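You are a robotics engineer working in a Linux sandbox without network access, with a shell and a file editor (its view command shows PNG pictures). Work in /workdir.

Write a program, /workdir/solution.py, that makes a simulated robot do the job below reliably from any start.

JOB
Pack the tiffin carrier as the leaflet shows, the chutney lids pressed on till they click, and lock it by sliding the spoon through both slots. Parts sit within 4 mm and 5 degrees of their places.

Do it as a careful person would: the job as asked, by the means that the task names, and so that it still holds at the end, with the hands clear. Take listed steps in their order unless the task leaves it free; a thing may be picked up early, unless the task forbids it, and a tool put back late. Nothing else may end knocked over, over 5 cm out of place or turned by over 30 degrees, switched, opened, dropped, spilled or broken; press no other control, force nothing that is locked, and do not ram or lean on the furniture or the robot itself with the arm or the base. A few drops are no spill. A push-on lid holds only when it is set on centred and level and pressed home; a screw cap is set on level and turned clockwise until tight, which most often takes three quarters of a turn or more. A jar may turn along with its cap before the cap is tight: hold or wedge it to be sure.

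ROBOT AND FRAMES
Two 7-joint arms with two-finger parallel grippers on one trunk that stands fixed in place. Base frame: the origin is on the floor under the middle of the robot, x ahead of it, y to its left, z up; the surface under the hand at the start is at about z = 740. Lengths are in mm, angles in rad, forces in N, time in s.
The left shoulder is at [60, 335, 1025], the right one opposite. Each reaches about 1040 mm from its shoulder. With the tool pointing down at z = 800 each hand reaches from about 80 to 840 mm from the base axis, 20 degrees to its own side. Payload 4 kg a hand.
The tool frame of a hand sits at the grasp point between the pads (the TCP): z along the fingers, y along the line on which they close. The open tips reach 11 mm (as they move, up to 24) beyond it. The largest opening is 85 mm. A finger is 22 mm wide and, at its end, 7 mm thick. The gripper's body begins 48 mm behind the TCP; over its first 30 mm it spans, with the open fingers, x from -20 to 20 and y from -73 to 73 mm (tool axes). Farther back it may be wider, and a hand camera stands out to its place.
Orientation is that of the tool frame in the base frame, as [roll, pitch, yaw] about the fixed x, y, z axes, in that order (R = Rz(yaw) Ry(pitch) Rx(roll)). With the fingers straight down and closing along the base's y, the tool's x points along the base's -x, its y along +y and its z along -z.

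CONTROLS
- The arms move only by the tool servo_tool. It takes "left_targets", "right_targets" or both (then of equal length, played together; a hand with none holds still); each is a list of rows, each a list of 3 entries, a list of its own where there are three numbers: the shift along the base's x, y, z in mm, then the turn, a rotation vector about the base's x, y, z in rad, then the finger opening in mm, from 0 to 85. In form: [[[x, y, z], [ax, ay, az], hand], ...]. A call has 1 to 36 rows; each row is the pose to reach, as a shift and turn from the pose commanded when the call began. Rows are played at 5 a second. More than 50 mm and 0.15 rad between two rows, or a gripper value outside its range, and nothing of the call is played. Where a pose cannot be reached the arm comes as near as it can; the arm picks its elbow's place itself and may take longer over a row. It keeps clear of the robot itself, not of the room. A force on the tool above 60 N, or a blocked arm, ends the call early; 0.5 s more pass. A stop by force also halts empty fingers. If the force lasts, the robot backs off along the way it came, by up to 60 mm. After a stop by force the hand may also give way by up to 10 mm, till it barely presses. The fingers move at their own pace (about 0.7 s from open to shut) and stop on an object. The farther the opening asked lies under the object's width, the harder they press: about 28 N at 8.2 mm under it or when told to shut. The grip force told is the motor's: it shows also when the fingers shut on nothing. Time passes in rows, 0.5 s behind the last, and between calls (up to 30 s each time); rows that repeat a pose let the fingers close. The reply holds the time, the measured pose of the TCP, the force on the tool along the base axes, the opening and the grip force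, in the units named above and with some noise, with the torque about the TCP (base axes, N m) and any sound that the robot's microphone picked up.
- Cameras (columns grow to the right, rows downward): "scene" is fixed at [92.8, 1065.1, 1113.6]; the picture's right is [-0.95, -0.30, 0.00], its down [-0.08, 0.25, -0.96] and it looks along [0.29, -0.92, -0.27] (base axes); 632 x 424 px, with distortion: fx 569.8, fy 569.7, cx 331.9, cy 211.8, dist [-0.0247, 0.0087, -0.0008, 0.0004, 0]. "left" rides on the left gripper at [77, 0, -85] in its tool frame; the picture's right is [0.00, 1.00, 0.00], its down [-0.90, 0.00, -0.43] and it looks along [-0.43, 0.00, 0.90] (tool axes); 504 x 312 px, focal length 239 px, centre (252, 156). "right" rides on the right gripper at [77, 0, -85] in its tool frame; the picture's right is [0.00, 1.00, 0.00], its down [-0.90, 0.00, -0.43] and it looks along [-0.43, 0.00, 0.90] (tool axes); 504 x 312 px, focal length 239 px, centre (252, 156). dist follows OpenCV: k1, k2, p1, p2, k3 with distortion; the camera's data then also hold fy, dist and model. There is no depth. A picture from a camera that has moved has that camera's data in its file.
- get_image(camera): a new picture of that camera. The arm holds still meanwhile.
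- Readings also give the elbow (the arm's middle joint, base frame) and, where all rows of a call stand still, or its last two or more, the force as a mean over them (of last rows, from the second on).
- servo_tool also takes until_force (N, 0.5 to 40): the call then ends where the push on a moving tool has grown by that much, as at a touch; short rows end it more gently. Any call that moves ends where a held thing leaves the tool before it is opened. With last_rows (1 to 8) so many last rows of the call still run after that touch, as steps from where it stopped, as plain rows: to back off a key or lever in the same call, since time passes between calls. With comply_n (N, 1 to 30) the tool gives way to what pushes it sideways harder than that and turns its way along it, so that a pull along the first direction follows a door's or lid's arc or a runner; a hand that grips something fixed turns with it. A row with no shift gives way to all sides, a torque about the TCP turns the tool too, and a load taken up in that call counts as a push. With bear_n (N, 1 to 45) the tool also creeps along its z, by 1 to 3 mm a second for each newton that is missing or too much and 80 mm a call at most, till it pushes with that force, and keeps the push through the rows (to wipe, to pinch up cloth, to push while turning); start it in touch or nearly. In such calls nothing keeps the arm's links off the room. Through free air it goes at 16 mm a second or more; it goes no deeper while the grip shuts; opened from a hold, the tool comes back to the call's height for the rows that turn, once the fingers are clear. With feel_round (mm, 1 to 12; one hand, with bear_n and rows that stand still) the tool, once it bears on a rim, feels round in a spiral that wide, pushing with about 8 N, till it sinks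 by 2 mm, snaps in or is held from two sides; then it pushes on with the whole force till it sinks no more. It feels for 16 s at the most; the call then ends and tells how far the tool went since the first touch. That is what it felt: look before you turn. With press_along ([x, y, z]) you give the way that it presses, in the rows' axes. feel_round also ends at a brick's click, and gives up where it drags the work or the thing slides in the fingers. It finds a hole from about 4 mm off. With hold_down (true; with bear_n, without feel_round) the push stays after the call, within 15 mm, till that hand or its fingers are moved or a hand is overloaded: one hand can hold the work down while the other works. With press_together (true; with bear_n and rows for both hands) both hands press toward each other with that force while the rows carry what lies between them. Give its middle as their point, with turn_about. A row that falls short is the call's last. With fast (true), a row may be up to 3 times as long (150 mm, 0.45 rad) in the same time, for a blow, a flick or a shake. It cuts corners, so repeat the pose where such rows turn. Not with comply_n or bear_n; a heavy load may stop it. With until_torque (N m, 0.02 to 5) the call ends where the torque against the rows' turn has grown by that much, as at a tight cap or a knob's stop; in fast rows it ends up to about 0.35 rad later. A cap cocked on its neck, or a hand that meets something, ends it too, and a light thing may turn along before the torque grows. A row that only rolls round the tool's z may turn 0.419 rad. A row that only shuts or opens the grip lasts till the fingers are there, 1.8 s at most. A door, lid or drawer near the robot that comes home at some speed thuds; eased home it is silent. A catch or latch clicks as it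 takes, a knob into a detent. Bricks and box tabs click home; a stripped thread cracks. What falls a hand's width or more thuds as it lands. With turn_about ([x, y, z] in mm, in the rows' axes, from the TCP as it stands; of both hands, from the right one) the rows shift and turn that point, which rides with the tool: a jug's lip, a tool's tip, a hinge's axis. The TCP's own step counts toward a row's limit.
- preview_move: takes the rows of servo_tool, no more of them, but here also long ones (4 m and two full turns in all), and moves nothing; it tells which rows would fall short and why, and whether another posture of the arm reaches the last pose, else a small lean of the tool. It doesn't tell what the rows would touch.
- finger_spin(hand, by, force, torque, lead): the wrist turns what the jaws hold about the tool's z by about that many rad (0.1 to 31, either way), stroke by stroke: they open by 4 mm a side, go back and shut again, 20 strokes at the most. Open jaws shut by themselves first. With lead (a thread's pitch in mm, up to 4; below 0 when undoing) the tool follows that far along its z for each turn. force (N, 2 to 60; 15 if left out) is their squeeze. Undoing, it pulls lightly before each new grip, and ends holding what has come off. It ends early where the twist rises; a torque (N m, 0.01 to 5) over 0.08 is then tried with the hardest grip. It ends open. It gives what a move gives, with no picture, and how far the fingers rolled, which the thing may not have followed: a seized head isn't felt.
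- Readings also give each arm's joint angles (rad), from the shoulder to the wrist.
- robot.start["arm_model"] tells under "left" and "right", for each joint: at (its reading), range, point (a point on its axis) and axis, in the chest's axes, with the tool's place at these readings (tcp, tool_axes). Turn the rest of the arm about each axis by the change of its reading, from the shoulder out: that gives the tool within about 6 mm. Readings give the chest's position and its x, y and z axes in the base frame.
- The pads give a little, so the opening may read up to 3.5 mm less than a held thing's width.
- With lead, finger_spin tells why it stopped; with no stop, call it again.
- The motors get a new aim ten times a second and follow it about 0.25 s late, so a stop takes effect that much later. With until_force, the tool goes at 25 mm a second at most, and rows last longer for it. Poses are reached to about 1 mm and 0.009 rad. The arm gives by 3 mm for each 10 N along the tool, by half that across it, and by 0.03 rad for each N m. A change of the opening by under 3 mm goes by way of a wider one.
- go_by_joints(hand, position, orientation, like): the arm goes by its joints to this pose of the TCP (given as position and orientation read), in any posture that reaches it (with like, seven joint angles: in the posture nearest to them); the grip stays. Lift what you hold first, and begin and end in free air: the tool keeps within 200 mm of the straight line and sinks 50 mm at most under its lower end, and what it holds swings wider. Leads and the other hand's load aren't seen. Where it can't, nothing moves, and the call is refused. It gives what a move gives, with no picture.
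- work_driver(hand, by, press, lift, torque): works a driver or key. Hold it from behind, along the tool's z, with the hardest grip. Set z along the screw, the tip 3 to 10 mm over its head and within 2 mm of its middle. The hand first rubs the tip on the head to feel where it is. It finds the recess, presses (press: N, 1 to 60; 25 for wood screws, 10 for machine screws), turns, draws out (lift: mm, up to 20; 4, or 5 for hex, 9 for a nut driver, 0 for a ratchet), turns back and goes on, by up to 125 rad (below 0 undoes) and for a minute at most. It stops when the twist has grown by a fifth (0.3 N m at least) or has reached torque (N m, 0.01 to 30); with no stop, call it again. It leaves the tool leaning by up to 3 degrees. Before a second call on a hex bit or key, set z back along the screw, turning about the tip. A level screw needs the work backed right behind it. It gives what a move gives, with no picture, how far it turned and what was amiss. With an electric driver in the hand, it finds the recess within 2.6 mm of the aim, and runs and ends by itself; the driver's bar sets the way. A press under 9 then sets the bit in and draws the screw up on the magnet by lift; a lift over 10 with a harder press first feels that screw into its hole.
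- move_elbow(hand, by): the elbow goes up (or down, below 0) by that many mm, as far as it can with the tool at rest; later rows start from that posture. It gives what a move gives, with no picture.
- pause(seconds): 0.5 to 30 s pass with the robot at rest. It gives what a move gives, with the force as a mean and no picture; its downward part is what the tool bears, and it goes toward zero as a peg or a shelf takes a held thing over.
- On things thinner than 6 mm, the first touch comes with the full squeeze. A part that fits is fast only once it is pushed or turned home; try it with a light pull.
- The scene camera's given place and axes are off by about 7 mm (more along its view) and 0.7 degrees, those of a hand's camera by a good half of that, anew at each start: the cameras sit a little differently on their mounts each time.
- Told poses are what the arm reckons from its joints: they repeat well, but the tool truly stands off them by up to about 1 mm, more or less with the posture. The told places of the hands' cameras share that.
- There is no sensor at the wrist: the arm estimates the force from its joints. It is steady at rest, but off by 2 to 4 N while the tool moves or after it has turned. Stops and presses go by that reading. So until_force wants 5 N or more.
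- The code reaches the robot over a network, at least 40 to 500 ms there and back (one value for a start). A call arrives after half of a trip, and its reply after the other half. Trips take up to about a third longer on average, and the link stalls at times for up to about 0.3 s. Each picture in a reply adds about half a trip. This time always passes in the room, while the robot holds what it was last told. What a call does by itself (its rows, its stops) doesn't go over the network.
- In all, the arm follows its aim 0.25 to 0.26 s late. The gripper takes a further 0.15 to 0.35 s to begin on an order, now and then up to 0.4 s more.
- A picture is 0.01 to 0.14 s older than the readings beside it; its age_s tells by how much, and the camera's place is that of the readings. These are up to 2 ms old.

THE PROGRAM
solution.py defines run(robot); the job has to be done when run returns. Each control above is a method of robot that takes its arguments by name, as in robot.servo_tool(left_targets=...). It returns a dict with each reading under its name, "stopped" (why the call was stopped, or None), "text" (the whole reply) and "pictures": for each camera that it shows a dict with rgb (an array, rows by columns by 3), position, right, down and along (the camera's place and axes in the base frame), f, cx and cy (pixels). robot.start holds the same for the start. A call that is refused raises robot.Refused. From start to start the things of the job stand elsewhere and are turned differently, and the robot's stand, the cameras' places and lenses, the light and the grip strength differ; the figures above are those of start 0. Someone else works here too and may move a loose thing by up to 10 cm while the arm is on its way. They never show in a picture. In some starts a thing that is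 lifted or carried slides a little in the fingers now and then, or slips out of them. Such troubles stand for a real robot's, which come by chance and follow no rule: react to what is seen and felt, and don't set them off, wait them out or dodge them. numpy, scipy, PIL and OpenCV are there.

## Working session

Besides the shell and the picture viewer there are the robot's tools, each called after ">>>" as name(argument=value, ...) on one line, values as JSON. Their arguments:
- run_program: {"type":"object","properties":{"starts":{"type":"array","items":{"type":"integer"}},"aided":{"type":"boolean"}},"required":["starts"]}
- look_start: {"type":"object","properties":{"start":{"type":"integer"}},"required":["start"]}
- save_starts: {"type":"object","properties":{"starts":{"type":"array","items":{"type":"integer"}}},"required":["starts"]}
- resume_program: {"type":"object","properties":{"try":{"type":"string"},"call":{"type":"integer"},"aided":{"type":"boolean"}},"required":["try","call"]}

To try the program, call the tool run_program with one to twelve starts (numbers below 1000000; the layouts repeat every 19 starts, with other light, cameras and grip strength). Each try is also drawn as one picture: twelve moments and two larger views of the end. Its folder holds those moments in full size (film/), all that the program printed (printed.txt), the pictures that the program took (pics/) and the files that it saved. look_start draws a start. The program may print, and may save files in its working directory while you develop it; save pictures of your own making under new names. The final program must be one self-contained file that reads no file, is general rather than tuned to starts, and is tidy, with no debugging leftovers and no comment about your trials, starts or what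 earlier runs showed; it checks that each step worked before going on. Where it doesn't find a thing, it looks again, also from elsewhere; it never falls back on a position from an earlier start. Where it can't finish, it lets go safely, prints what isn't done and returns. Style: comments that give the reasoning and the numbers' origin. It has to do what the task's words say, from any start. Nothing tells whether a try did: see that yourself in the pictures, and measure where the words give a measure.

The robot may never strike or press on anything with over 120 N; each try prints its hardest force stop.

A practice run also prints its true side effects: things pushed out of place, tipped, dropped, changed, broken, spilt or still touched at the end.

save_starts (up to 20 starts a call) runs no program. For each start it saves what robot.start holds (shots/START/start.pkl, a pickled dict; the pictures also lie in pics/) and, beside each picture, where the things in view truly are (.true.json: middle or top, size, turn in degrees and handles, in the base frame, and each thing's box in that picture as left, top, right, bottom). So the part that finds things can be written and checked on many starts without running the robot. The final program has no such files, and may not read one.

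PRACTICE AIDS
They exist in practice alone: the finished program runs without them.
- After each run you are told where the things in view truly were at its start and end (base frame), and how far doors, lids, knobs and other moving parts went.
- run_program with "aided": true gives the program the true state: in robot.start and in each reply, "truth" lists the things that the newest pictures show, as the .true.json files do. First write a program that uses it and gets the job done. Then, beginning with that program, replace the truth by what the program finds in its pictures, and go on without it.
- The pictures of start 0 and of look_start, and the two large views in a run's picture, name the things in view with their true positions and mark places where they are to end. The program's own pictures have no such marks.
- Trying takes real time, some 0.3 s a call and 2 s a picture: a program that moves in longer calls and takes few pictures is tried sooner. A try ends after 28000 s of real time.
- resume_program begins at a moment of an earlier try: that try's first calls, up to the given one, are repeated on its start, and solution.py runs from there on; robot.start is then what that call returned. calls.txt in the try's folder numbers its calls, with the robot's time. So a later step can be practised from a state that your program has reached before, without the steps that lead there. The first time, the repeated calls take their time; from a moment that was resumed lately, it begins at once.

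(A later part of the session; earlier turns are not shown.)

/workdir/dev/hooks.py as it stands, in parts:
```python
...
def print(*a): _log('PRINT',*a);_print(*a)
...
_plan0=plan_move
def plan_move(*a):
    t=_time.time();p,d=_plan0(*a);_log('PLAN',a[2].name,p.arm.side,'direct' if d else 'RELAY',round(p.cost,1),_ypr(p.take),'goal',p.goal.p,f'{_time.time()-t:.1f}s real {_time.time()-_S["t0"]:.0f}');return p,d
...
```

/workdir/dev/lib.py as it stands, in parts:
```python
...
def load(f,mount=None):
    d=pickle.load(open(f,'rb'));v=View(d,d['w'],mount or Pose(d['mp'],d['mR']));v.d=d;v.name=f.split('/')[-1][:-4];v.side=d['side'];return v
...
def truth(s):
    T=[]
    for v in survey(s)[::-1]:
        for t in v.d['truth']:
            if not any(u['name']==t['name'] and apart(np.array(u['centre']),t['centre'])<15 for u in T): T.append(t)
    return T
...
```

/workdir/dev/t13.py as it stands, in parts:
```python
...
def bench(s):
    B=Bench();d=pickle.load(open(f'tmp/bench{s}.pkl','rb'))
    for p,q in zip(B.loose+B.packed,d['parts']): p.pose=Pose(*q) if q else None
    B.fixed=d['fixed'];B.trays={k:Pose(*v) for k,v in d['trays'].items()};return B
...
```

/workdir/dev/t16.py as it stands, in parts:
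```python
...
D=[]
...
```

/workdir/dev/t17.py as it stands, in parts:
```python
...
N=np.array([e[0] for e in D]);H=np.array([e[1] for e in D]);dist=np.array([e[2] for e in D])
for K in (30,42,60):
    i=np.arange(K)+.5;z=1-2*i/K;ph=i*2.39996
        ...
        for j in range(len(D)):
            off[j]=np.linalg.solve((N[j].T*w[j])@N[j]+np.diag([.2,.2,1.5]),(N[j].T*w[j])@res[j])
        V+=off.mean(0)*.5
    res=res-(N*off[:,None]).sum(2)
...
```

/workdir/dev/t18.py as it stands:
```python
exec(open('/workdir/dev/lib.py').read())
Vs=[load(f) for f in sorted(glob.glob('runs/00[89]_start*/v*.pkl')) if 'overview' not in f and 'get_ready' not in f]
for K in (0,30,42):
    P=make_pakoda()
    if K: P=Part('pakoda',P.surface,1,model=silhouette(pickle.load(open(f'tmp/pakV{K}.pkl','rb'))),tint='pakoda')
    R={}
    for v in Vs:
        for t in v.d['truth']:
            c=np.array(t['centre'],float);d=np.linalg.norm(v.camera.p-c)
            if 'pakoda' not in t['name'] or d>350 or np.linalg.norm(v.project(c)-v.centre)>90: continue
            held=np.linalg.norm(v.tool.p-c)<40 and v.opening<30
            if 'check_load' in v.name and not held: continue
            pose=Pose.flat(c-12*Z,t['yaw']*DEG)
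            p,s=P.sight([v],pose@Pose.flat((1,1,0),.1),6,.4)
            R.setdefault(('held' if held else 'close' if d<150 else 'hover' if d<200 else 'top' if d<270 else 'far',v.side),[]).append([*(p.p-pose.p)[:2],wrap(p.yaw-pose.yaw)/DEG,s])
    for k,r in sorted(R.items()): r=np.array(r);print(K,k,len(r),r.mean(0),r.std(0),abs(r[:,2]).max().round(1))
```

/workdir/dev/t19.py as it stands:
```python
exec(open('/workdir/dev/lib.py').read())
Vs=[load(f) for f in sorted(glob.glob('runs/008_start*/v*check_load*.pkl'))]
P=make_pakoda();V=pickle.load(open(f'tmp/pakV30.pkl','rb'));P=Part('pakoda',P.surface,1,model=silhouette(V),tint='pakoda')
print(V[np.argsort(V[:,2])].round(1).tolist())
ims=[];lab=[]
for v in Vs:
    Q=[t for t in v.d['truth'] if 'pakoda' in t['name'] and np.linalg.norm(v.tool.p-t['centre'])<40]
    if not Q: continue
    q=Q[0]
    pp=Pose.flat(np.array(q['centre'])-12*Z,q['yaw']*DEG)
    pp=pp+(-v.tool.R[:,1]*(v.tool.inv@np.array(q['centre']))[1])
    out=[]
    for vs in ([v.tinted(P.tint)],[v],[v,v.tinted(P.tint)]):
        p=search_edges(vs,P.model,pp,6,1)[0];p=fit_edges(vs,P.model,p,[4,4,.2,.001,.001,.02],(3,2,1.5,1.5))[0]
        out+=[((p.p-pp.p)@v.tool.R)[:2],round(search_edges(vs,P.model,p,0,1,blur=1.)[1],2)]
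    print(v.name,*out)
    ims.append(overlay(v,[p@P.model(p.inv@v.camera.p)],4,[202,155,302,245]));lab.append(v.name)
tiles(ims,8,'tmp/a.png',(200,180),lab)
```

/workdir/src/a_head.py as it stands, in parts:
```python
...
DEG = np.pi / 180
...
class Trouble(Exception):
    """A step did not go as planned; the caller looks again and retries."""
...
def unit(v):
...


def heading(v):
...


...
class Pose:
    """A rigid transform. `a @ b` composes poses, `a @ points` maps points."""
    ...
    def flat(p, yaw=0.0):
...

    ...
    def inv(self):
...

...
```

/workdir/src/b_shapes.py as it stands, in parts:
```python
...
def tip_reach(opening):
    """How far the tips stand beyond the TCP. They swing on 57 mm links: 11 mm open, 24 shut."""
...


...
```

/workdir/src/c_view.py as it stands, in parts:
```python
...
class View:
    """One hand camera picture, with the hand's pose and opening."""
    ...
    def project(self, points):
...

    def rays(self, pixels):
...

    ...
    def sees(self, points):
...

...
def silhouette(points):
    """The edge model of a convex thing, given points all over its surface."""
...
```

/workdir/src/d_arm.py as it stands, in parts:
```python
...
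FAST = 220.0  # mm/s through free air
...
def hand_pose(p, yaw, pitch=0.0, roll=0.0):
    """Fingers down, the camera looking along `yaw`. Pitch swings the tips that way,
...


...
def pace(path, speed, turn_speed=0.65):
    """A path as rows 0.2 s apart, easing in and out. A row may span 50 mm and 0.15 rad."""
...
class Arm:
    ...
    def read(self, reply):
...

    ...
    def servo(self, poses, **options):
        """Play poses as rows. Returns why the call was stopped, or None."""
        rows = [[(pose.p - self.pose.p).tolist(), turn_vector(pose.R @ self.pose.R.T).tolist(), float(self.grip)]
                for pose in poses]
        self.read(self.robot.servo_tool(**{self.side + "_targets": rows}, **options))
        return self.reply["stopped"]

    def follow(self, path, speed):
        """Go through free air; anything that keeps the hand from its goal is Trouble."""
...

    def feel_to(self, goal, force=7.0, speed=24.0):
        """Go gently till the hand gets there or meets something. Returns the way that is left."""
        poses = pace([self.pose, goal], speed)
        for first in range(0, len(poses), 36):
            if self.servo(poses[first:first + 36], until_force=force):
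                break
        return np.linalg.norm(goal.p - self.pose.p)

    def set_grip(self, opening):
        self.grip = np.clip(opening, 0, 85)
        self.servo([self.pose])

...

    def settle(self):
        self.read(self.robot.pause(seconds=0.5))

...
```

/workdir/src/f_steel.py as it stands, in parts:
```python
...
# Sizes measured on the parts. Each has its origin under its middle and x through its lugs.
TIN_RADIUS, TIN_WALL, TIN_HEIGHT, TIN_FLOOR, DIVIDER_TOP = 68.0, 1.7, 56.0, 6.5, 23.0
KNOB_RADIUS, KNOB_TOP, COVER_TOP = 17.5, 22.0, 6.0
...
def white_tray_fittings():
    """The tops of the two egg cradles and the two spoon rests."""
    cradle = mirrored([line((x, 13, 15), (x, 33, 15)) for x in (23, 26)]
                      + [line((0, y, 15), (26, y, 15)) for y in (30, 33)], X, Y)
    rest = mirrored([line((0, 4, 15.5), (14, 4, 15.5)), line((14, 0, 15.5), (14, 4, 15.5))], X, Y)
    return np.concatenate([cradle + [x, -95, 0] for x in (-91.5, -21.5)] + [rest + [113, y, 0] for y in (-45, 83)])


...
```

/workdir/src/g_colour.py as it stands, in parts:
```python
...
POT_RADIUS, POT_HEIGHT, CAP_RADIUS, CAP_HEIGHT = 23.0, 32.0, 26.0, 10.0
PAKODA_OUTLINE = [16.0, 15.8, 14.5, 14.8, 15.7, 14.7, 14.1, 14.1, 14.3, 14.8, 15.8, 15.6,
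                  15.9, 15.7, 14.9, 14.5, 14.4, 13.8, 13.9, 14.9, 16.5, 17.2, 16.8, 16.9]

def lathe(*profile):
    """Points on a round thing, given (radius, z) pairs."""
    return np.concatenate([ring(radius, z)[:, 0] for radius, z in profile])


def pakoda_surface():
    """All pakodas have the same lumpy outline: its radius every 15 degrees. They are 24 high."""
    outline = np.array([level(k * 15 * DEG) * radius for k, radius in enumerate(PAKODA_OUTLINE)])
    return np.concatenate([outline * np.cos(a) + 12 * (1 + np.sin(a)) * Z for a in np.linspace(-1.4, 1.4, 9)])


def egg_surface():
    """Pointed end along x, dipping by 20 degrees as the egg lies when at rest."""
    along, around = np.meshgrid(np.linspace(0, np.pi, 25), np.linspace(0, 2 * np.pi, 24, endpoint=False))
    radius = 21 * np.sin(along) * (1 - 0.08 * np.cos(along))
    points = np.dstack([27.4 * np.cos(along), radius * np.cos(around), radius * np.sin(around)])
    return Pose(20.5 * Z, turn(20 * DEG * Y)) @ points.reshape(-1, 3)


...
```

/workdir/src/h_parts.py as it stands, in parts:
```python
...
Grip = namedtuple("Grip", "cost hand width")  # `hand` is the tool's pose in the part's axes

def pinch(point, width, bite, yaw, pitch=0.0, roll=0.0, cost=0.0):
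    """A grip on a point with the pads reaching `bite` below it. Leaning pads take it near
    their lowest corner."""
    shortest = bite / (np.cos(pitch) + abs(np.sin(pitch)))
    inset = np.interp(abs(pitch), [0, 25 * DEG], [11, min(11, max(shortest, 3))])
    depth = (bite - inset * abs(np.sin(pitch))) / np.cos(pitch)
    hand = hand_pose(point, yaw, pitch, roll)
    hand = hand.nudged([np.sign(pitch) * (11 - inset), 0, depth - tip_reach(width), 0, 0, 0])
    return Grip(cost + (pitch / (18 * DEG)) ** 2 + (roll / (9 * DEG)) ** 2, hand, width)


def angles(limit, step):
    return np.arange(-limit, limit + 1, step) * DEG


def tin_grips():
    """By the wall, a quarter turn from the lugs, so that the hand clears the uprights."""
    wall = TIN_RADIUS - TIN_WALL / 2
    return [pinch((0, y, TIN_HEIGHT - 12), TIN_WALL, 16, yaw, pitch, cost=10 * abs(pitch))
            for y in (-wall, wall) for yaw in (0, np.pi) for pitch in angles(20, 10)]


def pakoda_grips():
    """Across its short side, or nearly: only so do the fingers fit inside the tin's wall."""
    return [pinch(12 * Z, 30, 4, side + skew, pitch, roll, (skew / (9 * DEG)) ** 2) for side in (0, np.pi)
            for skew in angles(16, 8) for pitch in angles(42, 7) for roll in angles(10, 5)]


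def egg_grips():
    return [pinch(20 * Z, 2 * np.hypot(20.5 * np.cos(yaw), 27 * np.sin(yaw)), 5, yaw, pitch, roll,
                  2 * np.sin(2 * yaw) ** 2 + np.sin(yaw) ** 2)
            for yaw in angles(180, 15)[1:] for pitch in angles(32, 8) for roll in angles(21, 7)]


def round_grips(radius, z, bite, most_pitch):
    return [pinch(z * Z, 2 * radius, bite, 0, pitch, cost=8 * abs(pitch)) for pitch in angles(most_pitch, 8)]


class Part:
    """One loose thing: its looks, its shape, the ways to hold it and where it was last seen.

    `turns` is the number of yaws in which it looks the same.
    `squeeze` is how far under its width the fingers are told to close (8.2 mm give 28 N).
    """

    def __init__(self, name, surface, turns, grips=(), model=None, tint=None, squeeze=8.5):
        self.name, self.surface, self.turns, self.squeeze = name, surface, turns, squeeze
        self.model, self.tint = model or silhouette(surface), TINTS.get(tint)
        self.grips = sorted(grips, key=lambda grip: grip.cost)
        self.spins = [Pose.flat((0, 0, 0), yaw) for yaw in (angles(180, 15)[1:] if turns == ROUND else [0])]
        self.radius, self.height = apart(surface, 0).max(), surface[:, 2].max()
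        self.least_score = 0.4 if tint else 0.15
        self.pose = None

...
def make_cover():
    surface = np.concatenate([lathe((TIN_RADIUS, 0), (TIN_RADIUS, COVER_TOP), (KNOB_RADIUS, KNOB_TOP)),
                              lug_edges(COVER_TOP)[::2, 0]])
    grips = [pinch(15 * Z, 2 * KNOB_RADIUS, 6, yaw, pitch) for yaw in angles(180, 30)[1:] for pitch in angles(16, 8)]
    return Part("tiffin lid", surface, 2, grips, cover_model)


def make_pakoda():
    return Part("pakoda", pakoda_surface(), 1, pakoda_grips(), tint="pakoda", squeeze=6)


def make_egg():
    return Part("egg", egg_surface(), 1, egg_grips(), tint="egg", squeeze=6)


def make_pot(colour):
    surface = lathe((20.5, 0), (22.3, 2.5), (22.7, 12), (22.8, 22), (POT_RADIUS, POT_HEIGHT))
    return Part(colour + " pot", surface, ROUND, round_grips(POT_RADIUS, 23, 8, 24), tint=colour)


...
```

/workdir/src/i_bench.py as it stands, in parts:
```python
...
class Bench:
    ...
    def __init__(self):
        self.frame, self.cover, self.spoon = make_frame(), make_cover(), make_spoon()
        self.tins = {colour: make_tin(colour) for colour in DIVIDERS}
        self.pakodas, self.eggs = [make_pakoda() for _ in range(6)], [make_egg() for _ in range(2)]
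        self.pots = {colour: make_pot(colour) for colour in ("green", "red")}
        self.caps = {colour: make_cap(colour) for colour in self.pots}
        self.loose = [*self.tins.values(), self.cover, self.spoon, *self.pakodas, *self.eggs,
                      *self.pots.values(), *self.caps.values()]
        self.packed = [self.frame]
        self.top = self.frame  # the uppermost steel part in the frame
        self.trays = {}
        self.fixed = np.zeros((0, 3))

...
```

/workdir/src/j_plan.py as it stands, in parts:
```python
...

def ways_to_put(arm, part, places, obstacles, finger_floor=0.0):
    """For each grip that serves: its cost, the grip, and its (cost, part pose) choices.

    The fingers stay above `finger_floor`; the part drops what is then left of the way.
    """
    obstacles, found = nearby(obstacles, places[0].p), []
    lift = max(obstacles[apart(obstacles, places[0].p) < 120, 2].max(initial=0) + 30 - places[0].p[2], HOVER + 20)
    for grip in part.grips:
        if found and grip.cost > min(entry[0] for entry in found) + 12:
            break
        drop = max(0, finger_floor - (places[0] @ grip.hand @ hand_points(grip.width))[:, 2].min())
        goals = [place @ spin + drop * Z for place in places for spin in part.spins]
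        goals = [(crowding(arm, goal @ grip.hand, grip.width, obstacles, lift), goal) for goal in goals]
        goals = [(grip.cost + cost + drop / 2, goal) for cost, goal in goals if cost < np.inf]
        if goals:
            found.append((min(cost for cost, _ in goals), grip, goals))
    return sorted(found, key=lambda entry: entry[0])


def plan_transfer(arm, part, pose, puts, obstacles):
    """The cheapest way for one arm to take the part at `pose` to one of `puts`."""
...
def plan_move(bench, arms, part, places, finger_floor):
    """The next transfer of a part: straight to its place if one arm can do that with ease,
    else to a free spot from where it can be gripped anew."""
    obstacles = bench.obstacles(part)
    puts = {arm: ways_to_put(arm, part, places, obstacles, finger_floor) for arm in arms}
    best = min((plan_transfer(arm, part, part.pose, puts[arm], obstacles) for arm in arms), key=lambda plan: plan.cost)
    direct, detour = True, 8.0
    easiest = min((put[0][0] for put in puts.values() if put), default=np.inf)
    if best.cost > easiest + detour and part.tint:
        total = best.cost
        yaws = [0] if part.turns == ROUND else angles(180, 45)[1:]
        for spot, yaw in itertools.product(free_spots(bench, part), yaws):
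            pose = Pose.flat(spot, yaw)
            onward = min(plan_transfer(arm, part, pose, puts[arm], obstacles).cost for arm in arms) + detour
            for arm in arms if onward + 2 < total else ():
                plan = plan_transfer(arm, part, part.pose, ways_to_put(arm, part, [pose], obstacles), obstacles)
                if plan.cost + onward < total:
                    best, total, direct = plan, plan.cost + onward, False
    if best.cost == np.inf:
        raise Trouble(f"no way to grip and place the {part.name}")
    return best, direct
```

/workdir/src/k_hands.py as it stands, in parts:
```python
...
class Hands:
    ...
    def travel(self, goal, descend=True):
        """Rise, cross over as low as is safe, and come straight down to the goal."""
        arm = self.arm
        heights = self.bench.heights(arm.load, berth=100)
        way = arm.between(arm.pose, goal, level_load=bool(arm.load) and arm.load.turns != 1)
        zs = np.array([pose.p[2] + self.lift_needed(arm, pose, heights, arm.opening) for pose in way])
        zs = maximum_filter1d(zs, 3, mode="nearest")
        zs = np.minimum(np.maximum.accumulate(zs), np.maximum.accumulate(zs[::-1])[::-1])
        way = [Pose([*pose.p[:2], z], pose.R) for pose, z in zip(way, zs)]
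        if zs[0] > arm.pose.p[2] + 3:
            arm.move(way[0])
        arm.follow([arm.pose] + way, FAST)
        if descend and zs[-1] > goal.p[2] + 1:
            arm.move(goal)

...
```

View /workdir/tmp/a.png

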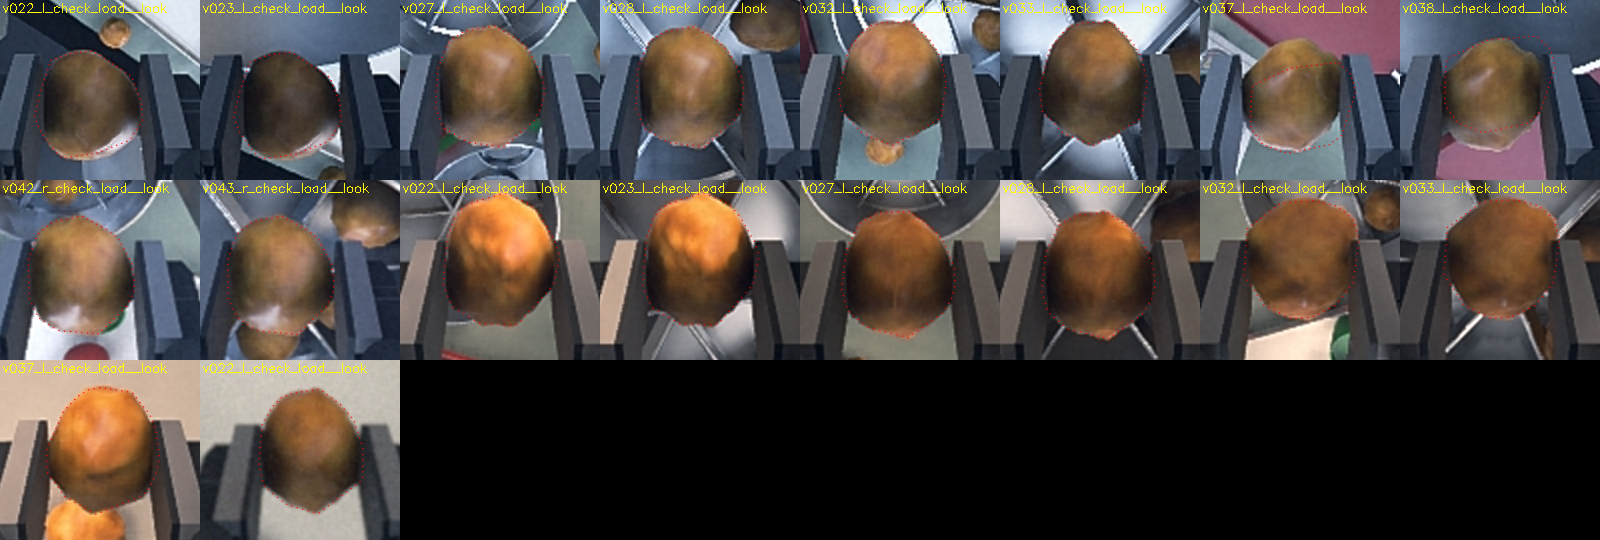

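```bash
cd /workdir && cat >> dev/t16.py <<'E'
# low views from start 0
T0=[t for t in truth(0) if 'pakoda' in t['name']]
C=pickle.load(open('/workdir/dev/cal7.pkl','rb'));ims=[];lab=[]
for f in sorted(glob.glob('runs/00[345]_start0/*.pkl'))+sorted(glob.glob('runs/009_start0/v00[0-7]*.pkl'))+sorted(glob.glob('runs/008_start0/v02[01]*.pkl')):
    d=pickle.load(open(f,'rb'))
    if not isinstance(d,dict) or 'rgb' not in d or d['rgb'].shape[0]!=312: continue
    v=load(f) if 'mp' in d else View(d,d.get('w',85),Pose(*C[0,'r']))
    for t in T0:
        c=np.array(t['centre'],float);r=v.camera.p-c;dd=np.linalg.norm(r);el=np.degrees(np.arcsin(r[2]/dd));u=v.project(c)
        if dd>400 or el>46 or not v.sees(c+lathe((22,0),(22,14),(22,-14))).all(): continue
        big=cv2.resize(v.rgb,None,fx=4,fy=4,interpolation=cv2.INTER_CUBIC)
        m=((big[...,0]+4)/(big[...,2]+4)>1.13).astype(np.uint8);m=cv2.morphologyEx(m,cv2.MORPH_OPEN,np.ones((5,5)))
        cs=[k for k in cv2.findContours(m,cv2.RETR_EXTERNAL,cv2.CHAIN_APPROX_NONE)[0] if cv2.pointPolygonTest(k,(u[0]*4,u[1]*4),False)>0]
        if not cs: continue
        px=(cs[0][:,0]+.5)/4-.5
        pose=Pose.flat(c-12*Z,t['yaw']*DEG)
        eye=pose.inv@v.camera.p;rays=unit(v.rays(px)@pose.R)
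        ax=np.linalg.svd((12*Z-eye)[None])[2];ax[0]=unit(12*Z-eye)
        fl=(rays@ax[1:].T)/(rays@ax[0])[:,None]
        b=np.linspace(0,2*np.pi,48,endpoint=False);m=np.c_[np.cos(b),np.sin(b)]
        h=(fl@m.T).max(0);N=unit(m@ax[1:]-h[:,None]*ax[0])
        wd=(h[:24]+h[24:])*dd
        if wd.max()>38 or wd.min()<22: continue
        D.append((N,N@eye,dd,f,el));print(f[5:],round(el),round(dd),'az',round(heading(eye)/DEG),wd.min().round(1),wd.max().round(1))
pickle.dump(D,open('tmp/pak.pkl','wb'))
E
python dev/t16.py; sed -i 's/for K in (30,42,60)/for K in (30,36,42)/; s/0,25.5/-1,29/; s/pakV42.pkl.,.rb.));print/pakV36.pkl'"','rb'"'));print/; s/np.diag(\[.2,.2,1.5\])/np.diag([.2,.2,1.5] if D[j][3][7] in "89" else [.02,.02,.02])/; s/V+=off.mean(0)/V+=off[:40].mean(0)/' dev/t17.py; python dev/t17.py; sed -i 's/pakV30/pakV36/; /^print(V/d' dev/t19.py; python dev/t19.py; sed -i 's/(0,30,42)/(36,)/' dev/t18.py; python dev/t18.py
```

```text
40 [46 46 47 47 51 51 52 52 53 54 59 64 64 64 65 66 66 66 68 68 68 68 68 69 69 72 73 86 88 88 88 89 89 89 89 89 89 89 90 90]
003_start0/pak_a.pkl 32 190 az 49 25.7 32.6
003_start0/pak_a.pkl 40 155 az -67 27.2 33.0
003_start0/plid_a.pkl 21 289 az -179 27.1 30.5
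003_start0/s12.pkl 38 177 az 135 27.4 32.7
003_start0/spoon_a.pkl 26 234 az 179 27.4 30.5
004_start0/frame_side2.pkl 40 269 az -134 27.7 32.8
009_start0/v006_r__main__look.pkl 24 120 az -179 27.5 30.8
009_start0/v007_r__main__look.pkl 24 120 az -149 28.1 31.7
30 rms 0.36731085003682806 0.17955756439406895 off [1.07 1.28 0.51] [-0.11  0.03  0.12] [-16.31 -15.05   0.99] [16.32 14.31 23.37] [-0.01 -0.02]
36 rms 0.3668925866485454 0.17051043707464153 off [1.02 1.28 0.47] [-0.06  0.03  0.1 ] [-16.25 -14.96  -0.44] [16.52 14.27 21.06] [-0.03 -0.01]
42 rms 0.35508338627341873 0.16180467713652041 off [1.02 1.3  0.48] [-0.06  0.04  0.1 ] [-16.21 -15.03   0.55] [16.47 14.29 24.45] [-0.05  0.01]
[[-4.4, 6.9, -0.4], [-10.6, -9.2, 0.4], [-13.8, -0.9, 1.2], [-9.3, -11.4, 2.5], [-14.4, -3.9, 2.6], [13.3, 4.8, 3.5], [13.4, -7.9, 3.8], [-1.2, -14.0, 4.2], [-12.7, -9.2, 4.4], [9.0, -13.8, 5.0], [-16.3, 2.3, 5.5], [-2.2, 13.3, 6.4], [-10.8, 10.0, 7.2], [3.6, -15.0, 8.4], [8.1, -14.5, 8.5], [7.4, 14.0, 9.0], [-7.8, -12.9, 9.4], [16.5, -3.6, 10.2], [9.4, 12.4, 10.8], [11.1, -13.0, 11.1], [16.3, 2.5, 11.3], [15.8, -6.5, 11.9], [-5.2, 13.3, 12.2], [1.7, 14.3, 12.6], [-13.2, 8.2, 12.6], [-15.5, -2.5, 12.8], [-9.5, -9.7, 15.0], [15.3, 2.4, 15.6], [-13.8, 2.6, 15.8], [-8.0, 10.4, 16.8], [1.2, 12.6, 17.1], [4.5, -11.5, 18.4], [7.5, -8.3, 20.0], [7.9, 5.9, 20.2], [8.8, -4.1, 20.9], [1.8, -9.7, 21.1]]
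v022_l_check_load__look [ 2.  -0.1] 0.33 [2.16 0.  ] 0.38 [ 2.08 -0.  ] 0.36
v023_l_check_load__look [ 0.99 -0.48] 0.28 [ 1.84 -0.18] 0.4 [1.4  0.06] 0.33
v027_l_check_load__look [ 0.21 -0.06] 0.42 [ 0.1  -0.12] 0.33 [ 0.2  -0.11] 0.37
v028_l_check_load__look [-0.25 -0.13] 0.43 [-0.23 -0.19] 0.35 [-0.21 -0.15] 0.39
v032_l_check_load__look [2.35 1.2 ] 0.38 [1.29 0.15] 0.38 [1.27 0.11] 0.37
v033_l_check_load__look [2.04 1.27] 0.39 [1.37 0.31] 0.41 [1.37 0.36] 0.39
v037_l_check_load__look [1.49 1.99] 0.25 [-1.42 -0.92] 0.24 [-1.37 -0.82] 0.23
v038_l_check_load__look [-1.41 -0.35] 0.24 [-1.47 -0.14] 0.23 [-1.45 -0.26] 0.23
v042_r_check_load__look [-0.98 -0.39] 0.42 [-0.92 -0.28] 0.38 [-0.91 -0.33] 0.4
v043_r_check_load__look [-0.71 -0.63] 0.33 [-0.76 -0.5 ] 0.32 [-0.68 -0.57] 0.33
v022_l_check_load__look [1.29 1.07] 0.37 [1.13 0.77] 0.46 [1.17 0.87] 0.42
v023_l_check_load__look [2.39 1.15] 0.31 [2.11 0.85] 0.45 [2.18 0.84] 0.38
v027_l_check_load__look [ 0.1  -0.12] 0.4 [ 0.18 -0.29] 0.4 [ 0.09 -0.24] 0.4
v028_l_check_load__look [-0.59 -0.28] 0.38 [-0.46 -0.19] 0.32 [-0.53 -0.16] 0.35
v032_l_check_load__look [-1.43 -0.19] 0.41 [-1.4  -0.52] 0.31 [-1.42 -0.33] 0.36
v033_l_check_load__look [-0.83 -0.34] 0.34 [-1.12 -0.23] 0.29 [-0.98 -0.11] 0.32
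v037_l_check_load__look [1.45 0.89] 0.39 [1.53 0.89] 0.48 [1.49 0.9 ] 0.44
v022_l_check_load__look [ 2.88 -1.87] 0.36 [ 2.28 -0.48] 0.54 [ 2.18 -0.57] 0.43
36 ('close', 'right') 14 [-0.57 -0.3   0.64  0.65] [0.2  0.43 2.67 0.08] 6.1
36 ('far', 'left') 16 [ 0.71 -0.66 -0.72  0.53] [1.04 1.27 4.4  0.07] 9.2
36 ('far', 'right') 5 [-0.36 -1.17 -2.26  0.57] [0.49 0.56 5.1  0.06] 7.9
36 ('held', 'left') 16 [ 0.4  -0.6   4.87  0.36] [ 1.25  1.26 12.98  0.05] 35.0
36 ('held', 'right') 9 [-0.3  -0.59 -0.51  0.33] [0.26 0.32 2.37 0.04] 5.7
36 ('hover', 'left') 13 [ 0.62 -0.69 -0.68  0.77] [1.02 0.94 0.81 0.02] 2.1
36 ('hover', 'right') 1 [-0.17 -1.16 -2.57  0.78] [0. 0. 0. 0.] 2.6
36 ('top', 'left') 16 [ 0.62 -0.74  0.39  0.79] [1.21 1.02 1.66 0.02] 3.0
36 ('top', 'right') 2 [-0.78 -0.38  1.72  0.82] [0.31 0.02 1.63 0.01] 3.4
```

```bash
cd /workdir && python - <<'E'
import re,pickle,numpy as np
def sub(f,a,b,n=1):
    s=open(f).read();assert a in s,(f,a);open(f,'w').write(s.replace(a,b) if n==0 else s.replace(a,b,n))
def between(f,a,b,new):
    s=open(f).read();i=s.index(a);j=s.index(b,i) if b else len(s);open(f,'w').write(s[:i]+new+s[j:])
open('dev/ed.py','w').write('''def sub(f,a,b,n=1):
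    f='/workdir/src/'+f+'.py';s=open(f).read();assert a in s,(f,a);open(f,'w').write(s.replace(a,b) if n==0 else s.replace(a,b,n))
def between(f,a,b,new):
    f='/workdir/src/'+f+'.py';s=open(f).read();i=s.index(a);j=s.index(b,i) if b else len(s);open(f,'w').write(s[:i]+new+s[j:])
''')
exec(open('dev/ed.py').read())
V=pickle.load(open('tmp/pakV36.pkl','rb'));V=V[np.argsort(V[:,2])].round(1);V[:,2]=np.maximum(V[:,2],0)
rows=[', '.join('(%g, %g, %g)'%tuple(p) for p in V[i:i+5]) for i in range(0,36,5)]
between('g_colour','PAKODA_OUTLINE','\n\ndef lathe','# All pakodas have the same lumps; this hull was fitted to their outlines from all sides.\nPAKODA_LUMPS = np.array([\n    '+',\n    '.join(rows)+'])\n')
between('g_colour','def pakoda_surface','def egg_surface','''def pakoda_surface():
    """To the fingers a pakoda is a smooth dome, 24 high on a foot of 34 by 30."""
    return lathe(*[(15 * np.cos(a), 24 * np.sin(a)) for a in np.linspace(0, 1.4, 6)]) * [17 / 15, 1, 1]


''')
between('h_parts','def pinch','def angles','''def pinch(point, width, bite, yaw, pitch=0.0, roll=0.0, cost=0.0, aside=None):
    """A grip on a point with the pads' lowest corner `bite` below it. The point lies `aside`
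    of the pads' middle; if they lean, then toward that corner."""
    if aside is None:
        aside = np.clip(15 * pitch, -6, 6)
    depth = (bite - abs(np.sin(pitch)) * (11 - np.sign(pitch) * aside)) / np.cos(pitch)
    hand = hand_pose(point, yaw, pitch, roll) @ Pose([-aside, 0, depth - tip_reach(width)])
    return Grip(cost + (pitch / (18 * DEG)) ** 2 + (roll / (7 * DEG)) ** 2, hand, width)


''')
between('h_parts','def tin_grips','def round_grips','''def tin_grips():
    """By the wall, a quarter turn from the lugs, so that the hand clears the uprights."""
    wall = (TIN_RADIUS + TIN_BORE) / 2
    return [pinch((0, y, TIN_HEIGHT - 12), TIN_RADIUS - TIN_BORE, 16, yaw, pitch, cost=10 * abs(pitch), aside=0)
            for y in (-wall, wall) for yaw in (0, np.pi) for pitch in angles(20, 10)]


def pakoda_grips():
    """At its foot, since higher up the dome is squeezed out of the fingers. Inside the tin's
    wall they only fit across its short side, or nearly; the other grips are for setting it aside."""
    skews = [(skew, 7, (-4, 0, 4)) for skew in angles(16, 8)]
    skews += [(skew * DEG, 14, (0,)) for skew in (-75, -60, -45, -30, 30, 45, 60, 75, 90)]
    return [pinch(7 * Z, 2 * np.hypot(15 * np.cos(skew), 17 * np.sin(skew)), 4.5, side + skew, pitch, aside=aside,
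                  cost=min(3, (skew / (10 * DEG)) ** 2) + abs(aside - 8 * pitch) / 4)
            for side in (0, np.pi) for skew, step, asides in skews for pitch in angles(42, step) for aside in asides]


def pakoda_nudges():
    """By the crown, which stands above the dividers."""
    return [pinch(21 * Z, 18, 2.5, side + skew, pitch, cost=abs(skew))
            for side in (0, np.pi) for skew in angles(45, 15) for pitch in angles(35, 7)]


def egg_grips(bite):
    return [pinch(20 * Z, 2 * np.hypot(20.5 * np.cos(yaw), 27 * np.sin(yaw)), bite, yaw, pitch, roll,
                  2 * np.sin(2 * yaw) ** 2 + np.sin(yaw) ** 2)
            for yaw in angles(180, 15)[1:] for pitch in angles(32, 8) for roll in angles(14, 7)]


''')
sub('h_parts','grips=(), model=None, tint=None, squeeze=8.5):','grips=(), model=None, tint=None, squeeze=10.0, nudges=()):')
sub('h_parts','''        self.grips = sorted(grips, key=lambda grip: grip.cost)
''','''        self.grips, self.nudges = (sorted(ways, key=lambda grip: grip.cost) for ways in (grips, nudges or grips))
''')
between('h_parts','def make_pakoda','def make_pot','''def make_pakoda():
    return Part("pakoda", pakoda_surface(), 1, pakoda_grips(), silhouette(PAKODA_LUMPS), "pakoda", 8, pakoda_nudges())


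def make_egg():
    return Part("egg", egg_surface(), 1, egg_grips(7), tint="egg", squeeze=8, nudges=egg_grips(2))


''')
sub('f_steel','KNOB_RADIUS,','TIN_BORE = 64.0  # as the fingers feel it\nKNOB_RADIUS,')
sub('f_steel','56.0, 6.5, 23.0','56.0, 6.0, 23.0')
sub('f_steel','(x, 13, 15), (x, 33, 15)','(x, 13, 15), (x, 33, 15)')
sub('i_bench','''        self.pakodas, self.eggs = [make_pakoda() for _ in range(6)], [make_egg() for _ in range(2)]
''','''        self.pakodas = [copy.copy(pakoda) for pakoda in [make_pakoda()] * 6]
        self.eggs = [copy.copy(egg) for egg in [make_egg()] * 2]
''')
between('d_arm','    def feel_to','    def set_grip','''    def feel_to(self, goal, force=7.0, near=2.0):
        """Go gently till the hand gets there or meets something. Returns the way that is left.

        The force is off by up to 4 N on the move, so a stop counts only when it comes twice
        at one place, or `near` the goal.
        """
        stop = np.inf
        while True:
            poses = pace([self.pose, goal], 24.0)
            stopped = self.servo(poses[:36], until_force=force)
            left = np.linalg.norm(goal.p - self.pose.p)
            if left < near or left > stop - 1.5 or not stopped and len(poses) <= 36:
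                return left
            stop = left

''')
sub('d_arm','''        return self.reply["stopped"]
''','''        if self.load and "left the tool" in (self.reply["stopped"] or ""):
            raise Trouble(f"the {self.load.name} slipped out of the fingers")
        return self.reply["stopped"]
''')
sub('d_arm','''    def settle(self):''','''    def raise_elbow(self):
        """Over many moves the elbow wanders to the side, where `reaches` no longer holds."""
        if abs(self.joints[2]) > 0.5:
            self.read(self.robot.move_elbow(hand=self.side, by=200))

    def settle(self):''')
sub('k_hands','''        arm.follow([arm.pose] + way, FAST)
''','''        arm.follow([arm.pose] + way, FAST)
        arm.raise_elbow()
''')
# planner
sub('j_plan','def ways_to_put(arm, part, places, obstacles, finger_floor=0.0):','def ways_to_put(arm, part, grips, places, obstacles, finger_floor=0.0):')
sub('j_plan','for grip in part.grips:','for grip in grips:')
between('j_plan','def plan_move','    best = min((plan_t','''def plan_move(bench, part, puts):
    """The next transfer of a part: straight to its place if one arm can do that with ease,
    else to a free spot from where it can be gripped anew."""
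    arms, obstacles = list(puts), bench.obstacles(part)
''')
sub('j_plan','''                plan = plan_transfer(arm, part, part.pose, ways_to_put(arm, part, [pose], obstacles), obstacles)
''','''                aside = ways_to_put(arm, part, part.grips, [pose], obstacles)
                plan = plan_transfer(arm, part, part.pose, aside, obstacles)
''')
E
cat dev/t13.py; ls tmp/bench*
```

```text
exec(open('/workdir/dev/lib.py').read())
class FR:
    start={f'{s}_{k}':v for s in('left','right') for k,v in dict(orientation=[3.14,0,0],position=[0,0,0],grip_width=85,wrist_force=[0,0,0]).items()}
for s in('left','right'): FR.start[s+'_joint angles']=[0]*7
arms=[Arm(FR,'left'),Arm(FR,'right')]
def bench(s):
    B=Bench();d=pickle.load(open(f'tmp/bench{s}.pkl','rb'))
    for p,q in zip(B.loose+B.packed,d['parts']): p.pose=Pose(*q) if q else None
    B.fixed=d['fixed'];B.trays={k:Pose(*v) for k,v in d['trays'].items()};return B
def ypr(h):
    return (Rotation.from_matrix(h.R@FINGERS_DOWN.T).as_euler('ZYX')*[1,-1,1]/DEG).round().astype(int)
for s in map(int,sys.argv[1:]):
    B=bench(s);F=B.frame.pose
    steps=[(B.tins['red'],[(0,0,4,0)],0)]+[(p,[(*(43*level((30+60*k)*DEG))[:2],10.5,(30+60*k+f)*DEG) for f in (0,180)],28.5) for k,p in enumerate(B.pakodas)]
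    steps+=[(B.tins['yellow'],[(0,0,57,0)],0)]+[(p,[(x,0,63.5,90*DEG)],81.5) for x,p in zip((-25,25),B.eggs)]+[(B.tins['green'],[(0,0,110,0)],0)]
    steps+=[(p,[(x,0,116.5,0)],0) for x,p in zip((-32,32),B.pots.values())]+[(p,[(x,0,141,0)],0) for x,p in zip((-32,32),B.caps.values())]+[(B.cover,[(0,0,163,0)],0)]
    for part,pl,ff in steps:
        places=[F@Pose.flat(p[:3],p[3]) for p in pl]
        for it in range(3):
            t0=time.time()
            try: plan,direct=plan_move(B,arms,part,places,TABLE+ff if ff else 0)
            except Trouble as e: print(s,e,round(time.time()-t0,1));break
            O=B.obstacles(part)
            print(s,part.name,plan.arm.side,'' if direct else 'RELAY',round(plan.cost,1),ypr(plan.take),'drop %.1f'%(plan.goal.p[2]-places[0].p[2]),'clear %.1f %.1f'%tuple(clearance(p@plan.take,plan.grip.width+5,O) for p in (part.pose,plan.goal)),'%.1fs'%(time.time()-t0))
            part.pose=places[0] if direct else plan.goal
            if direct: break
tmp/bench0.pkl
tmp/bench21.pkl
tmp/bench24.pkl
tmp/bench25.pkl
tmp/bench27.pkl
tmp/bench29.pkl
tmp/bench31.pkl
tmp/bench35.pkl
```

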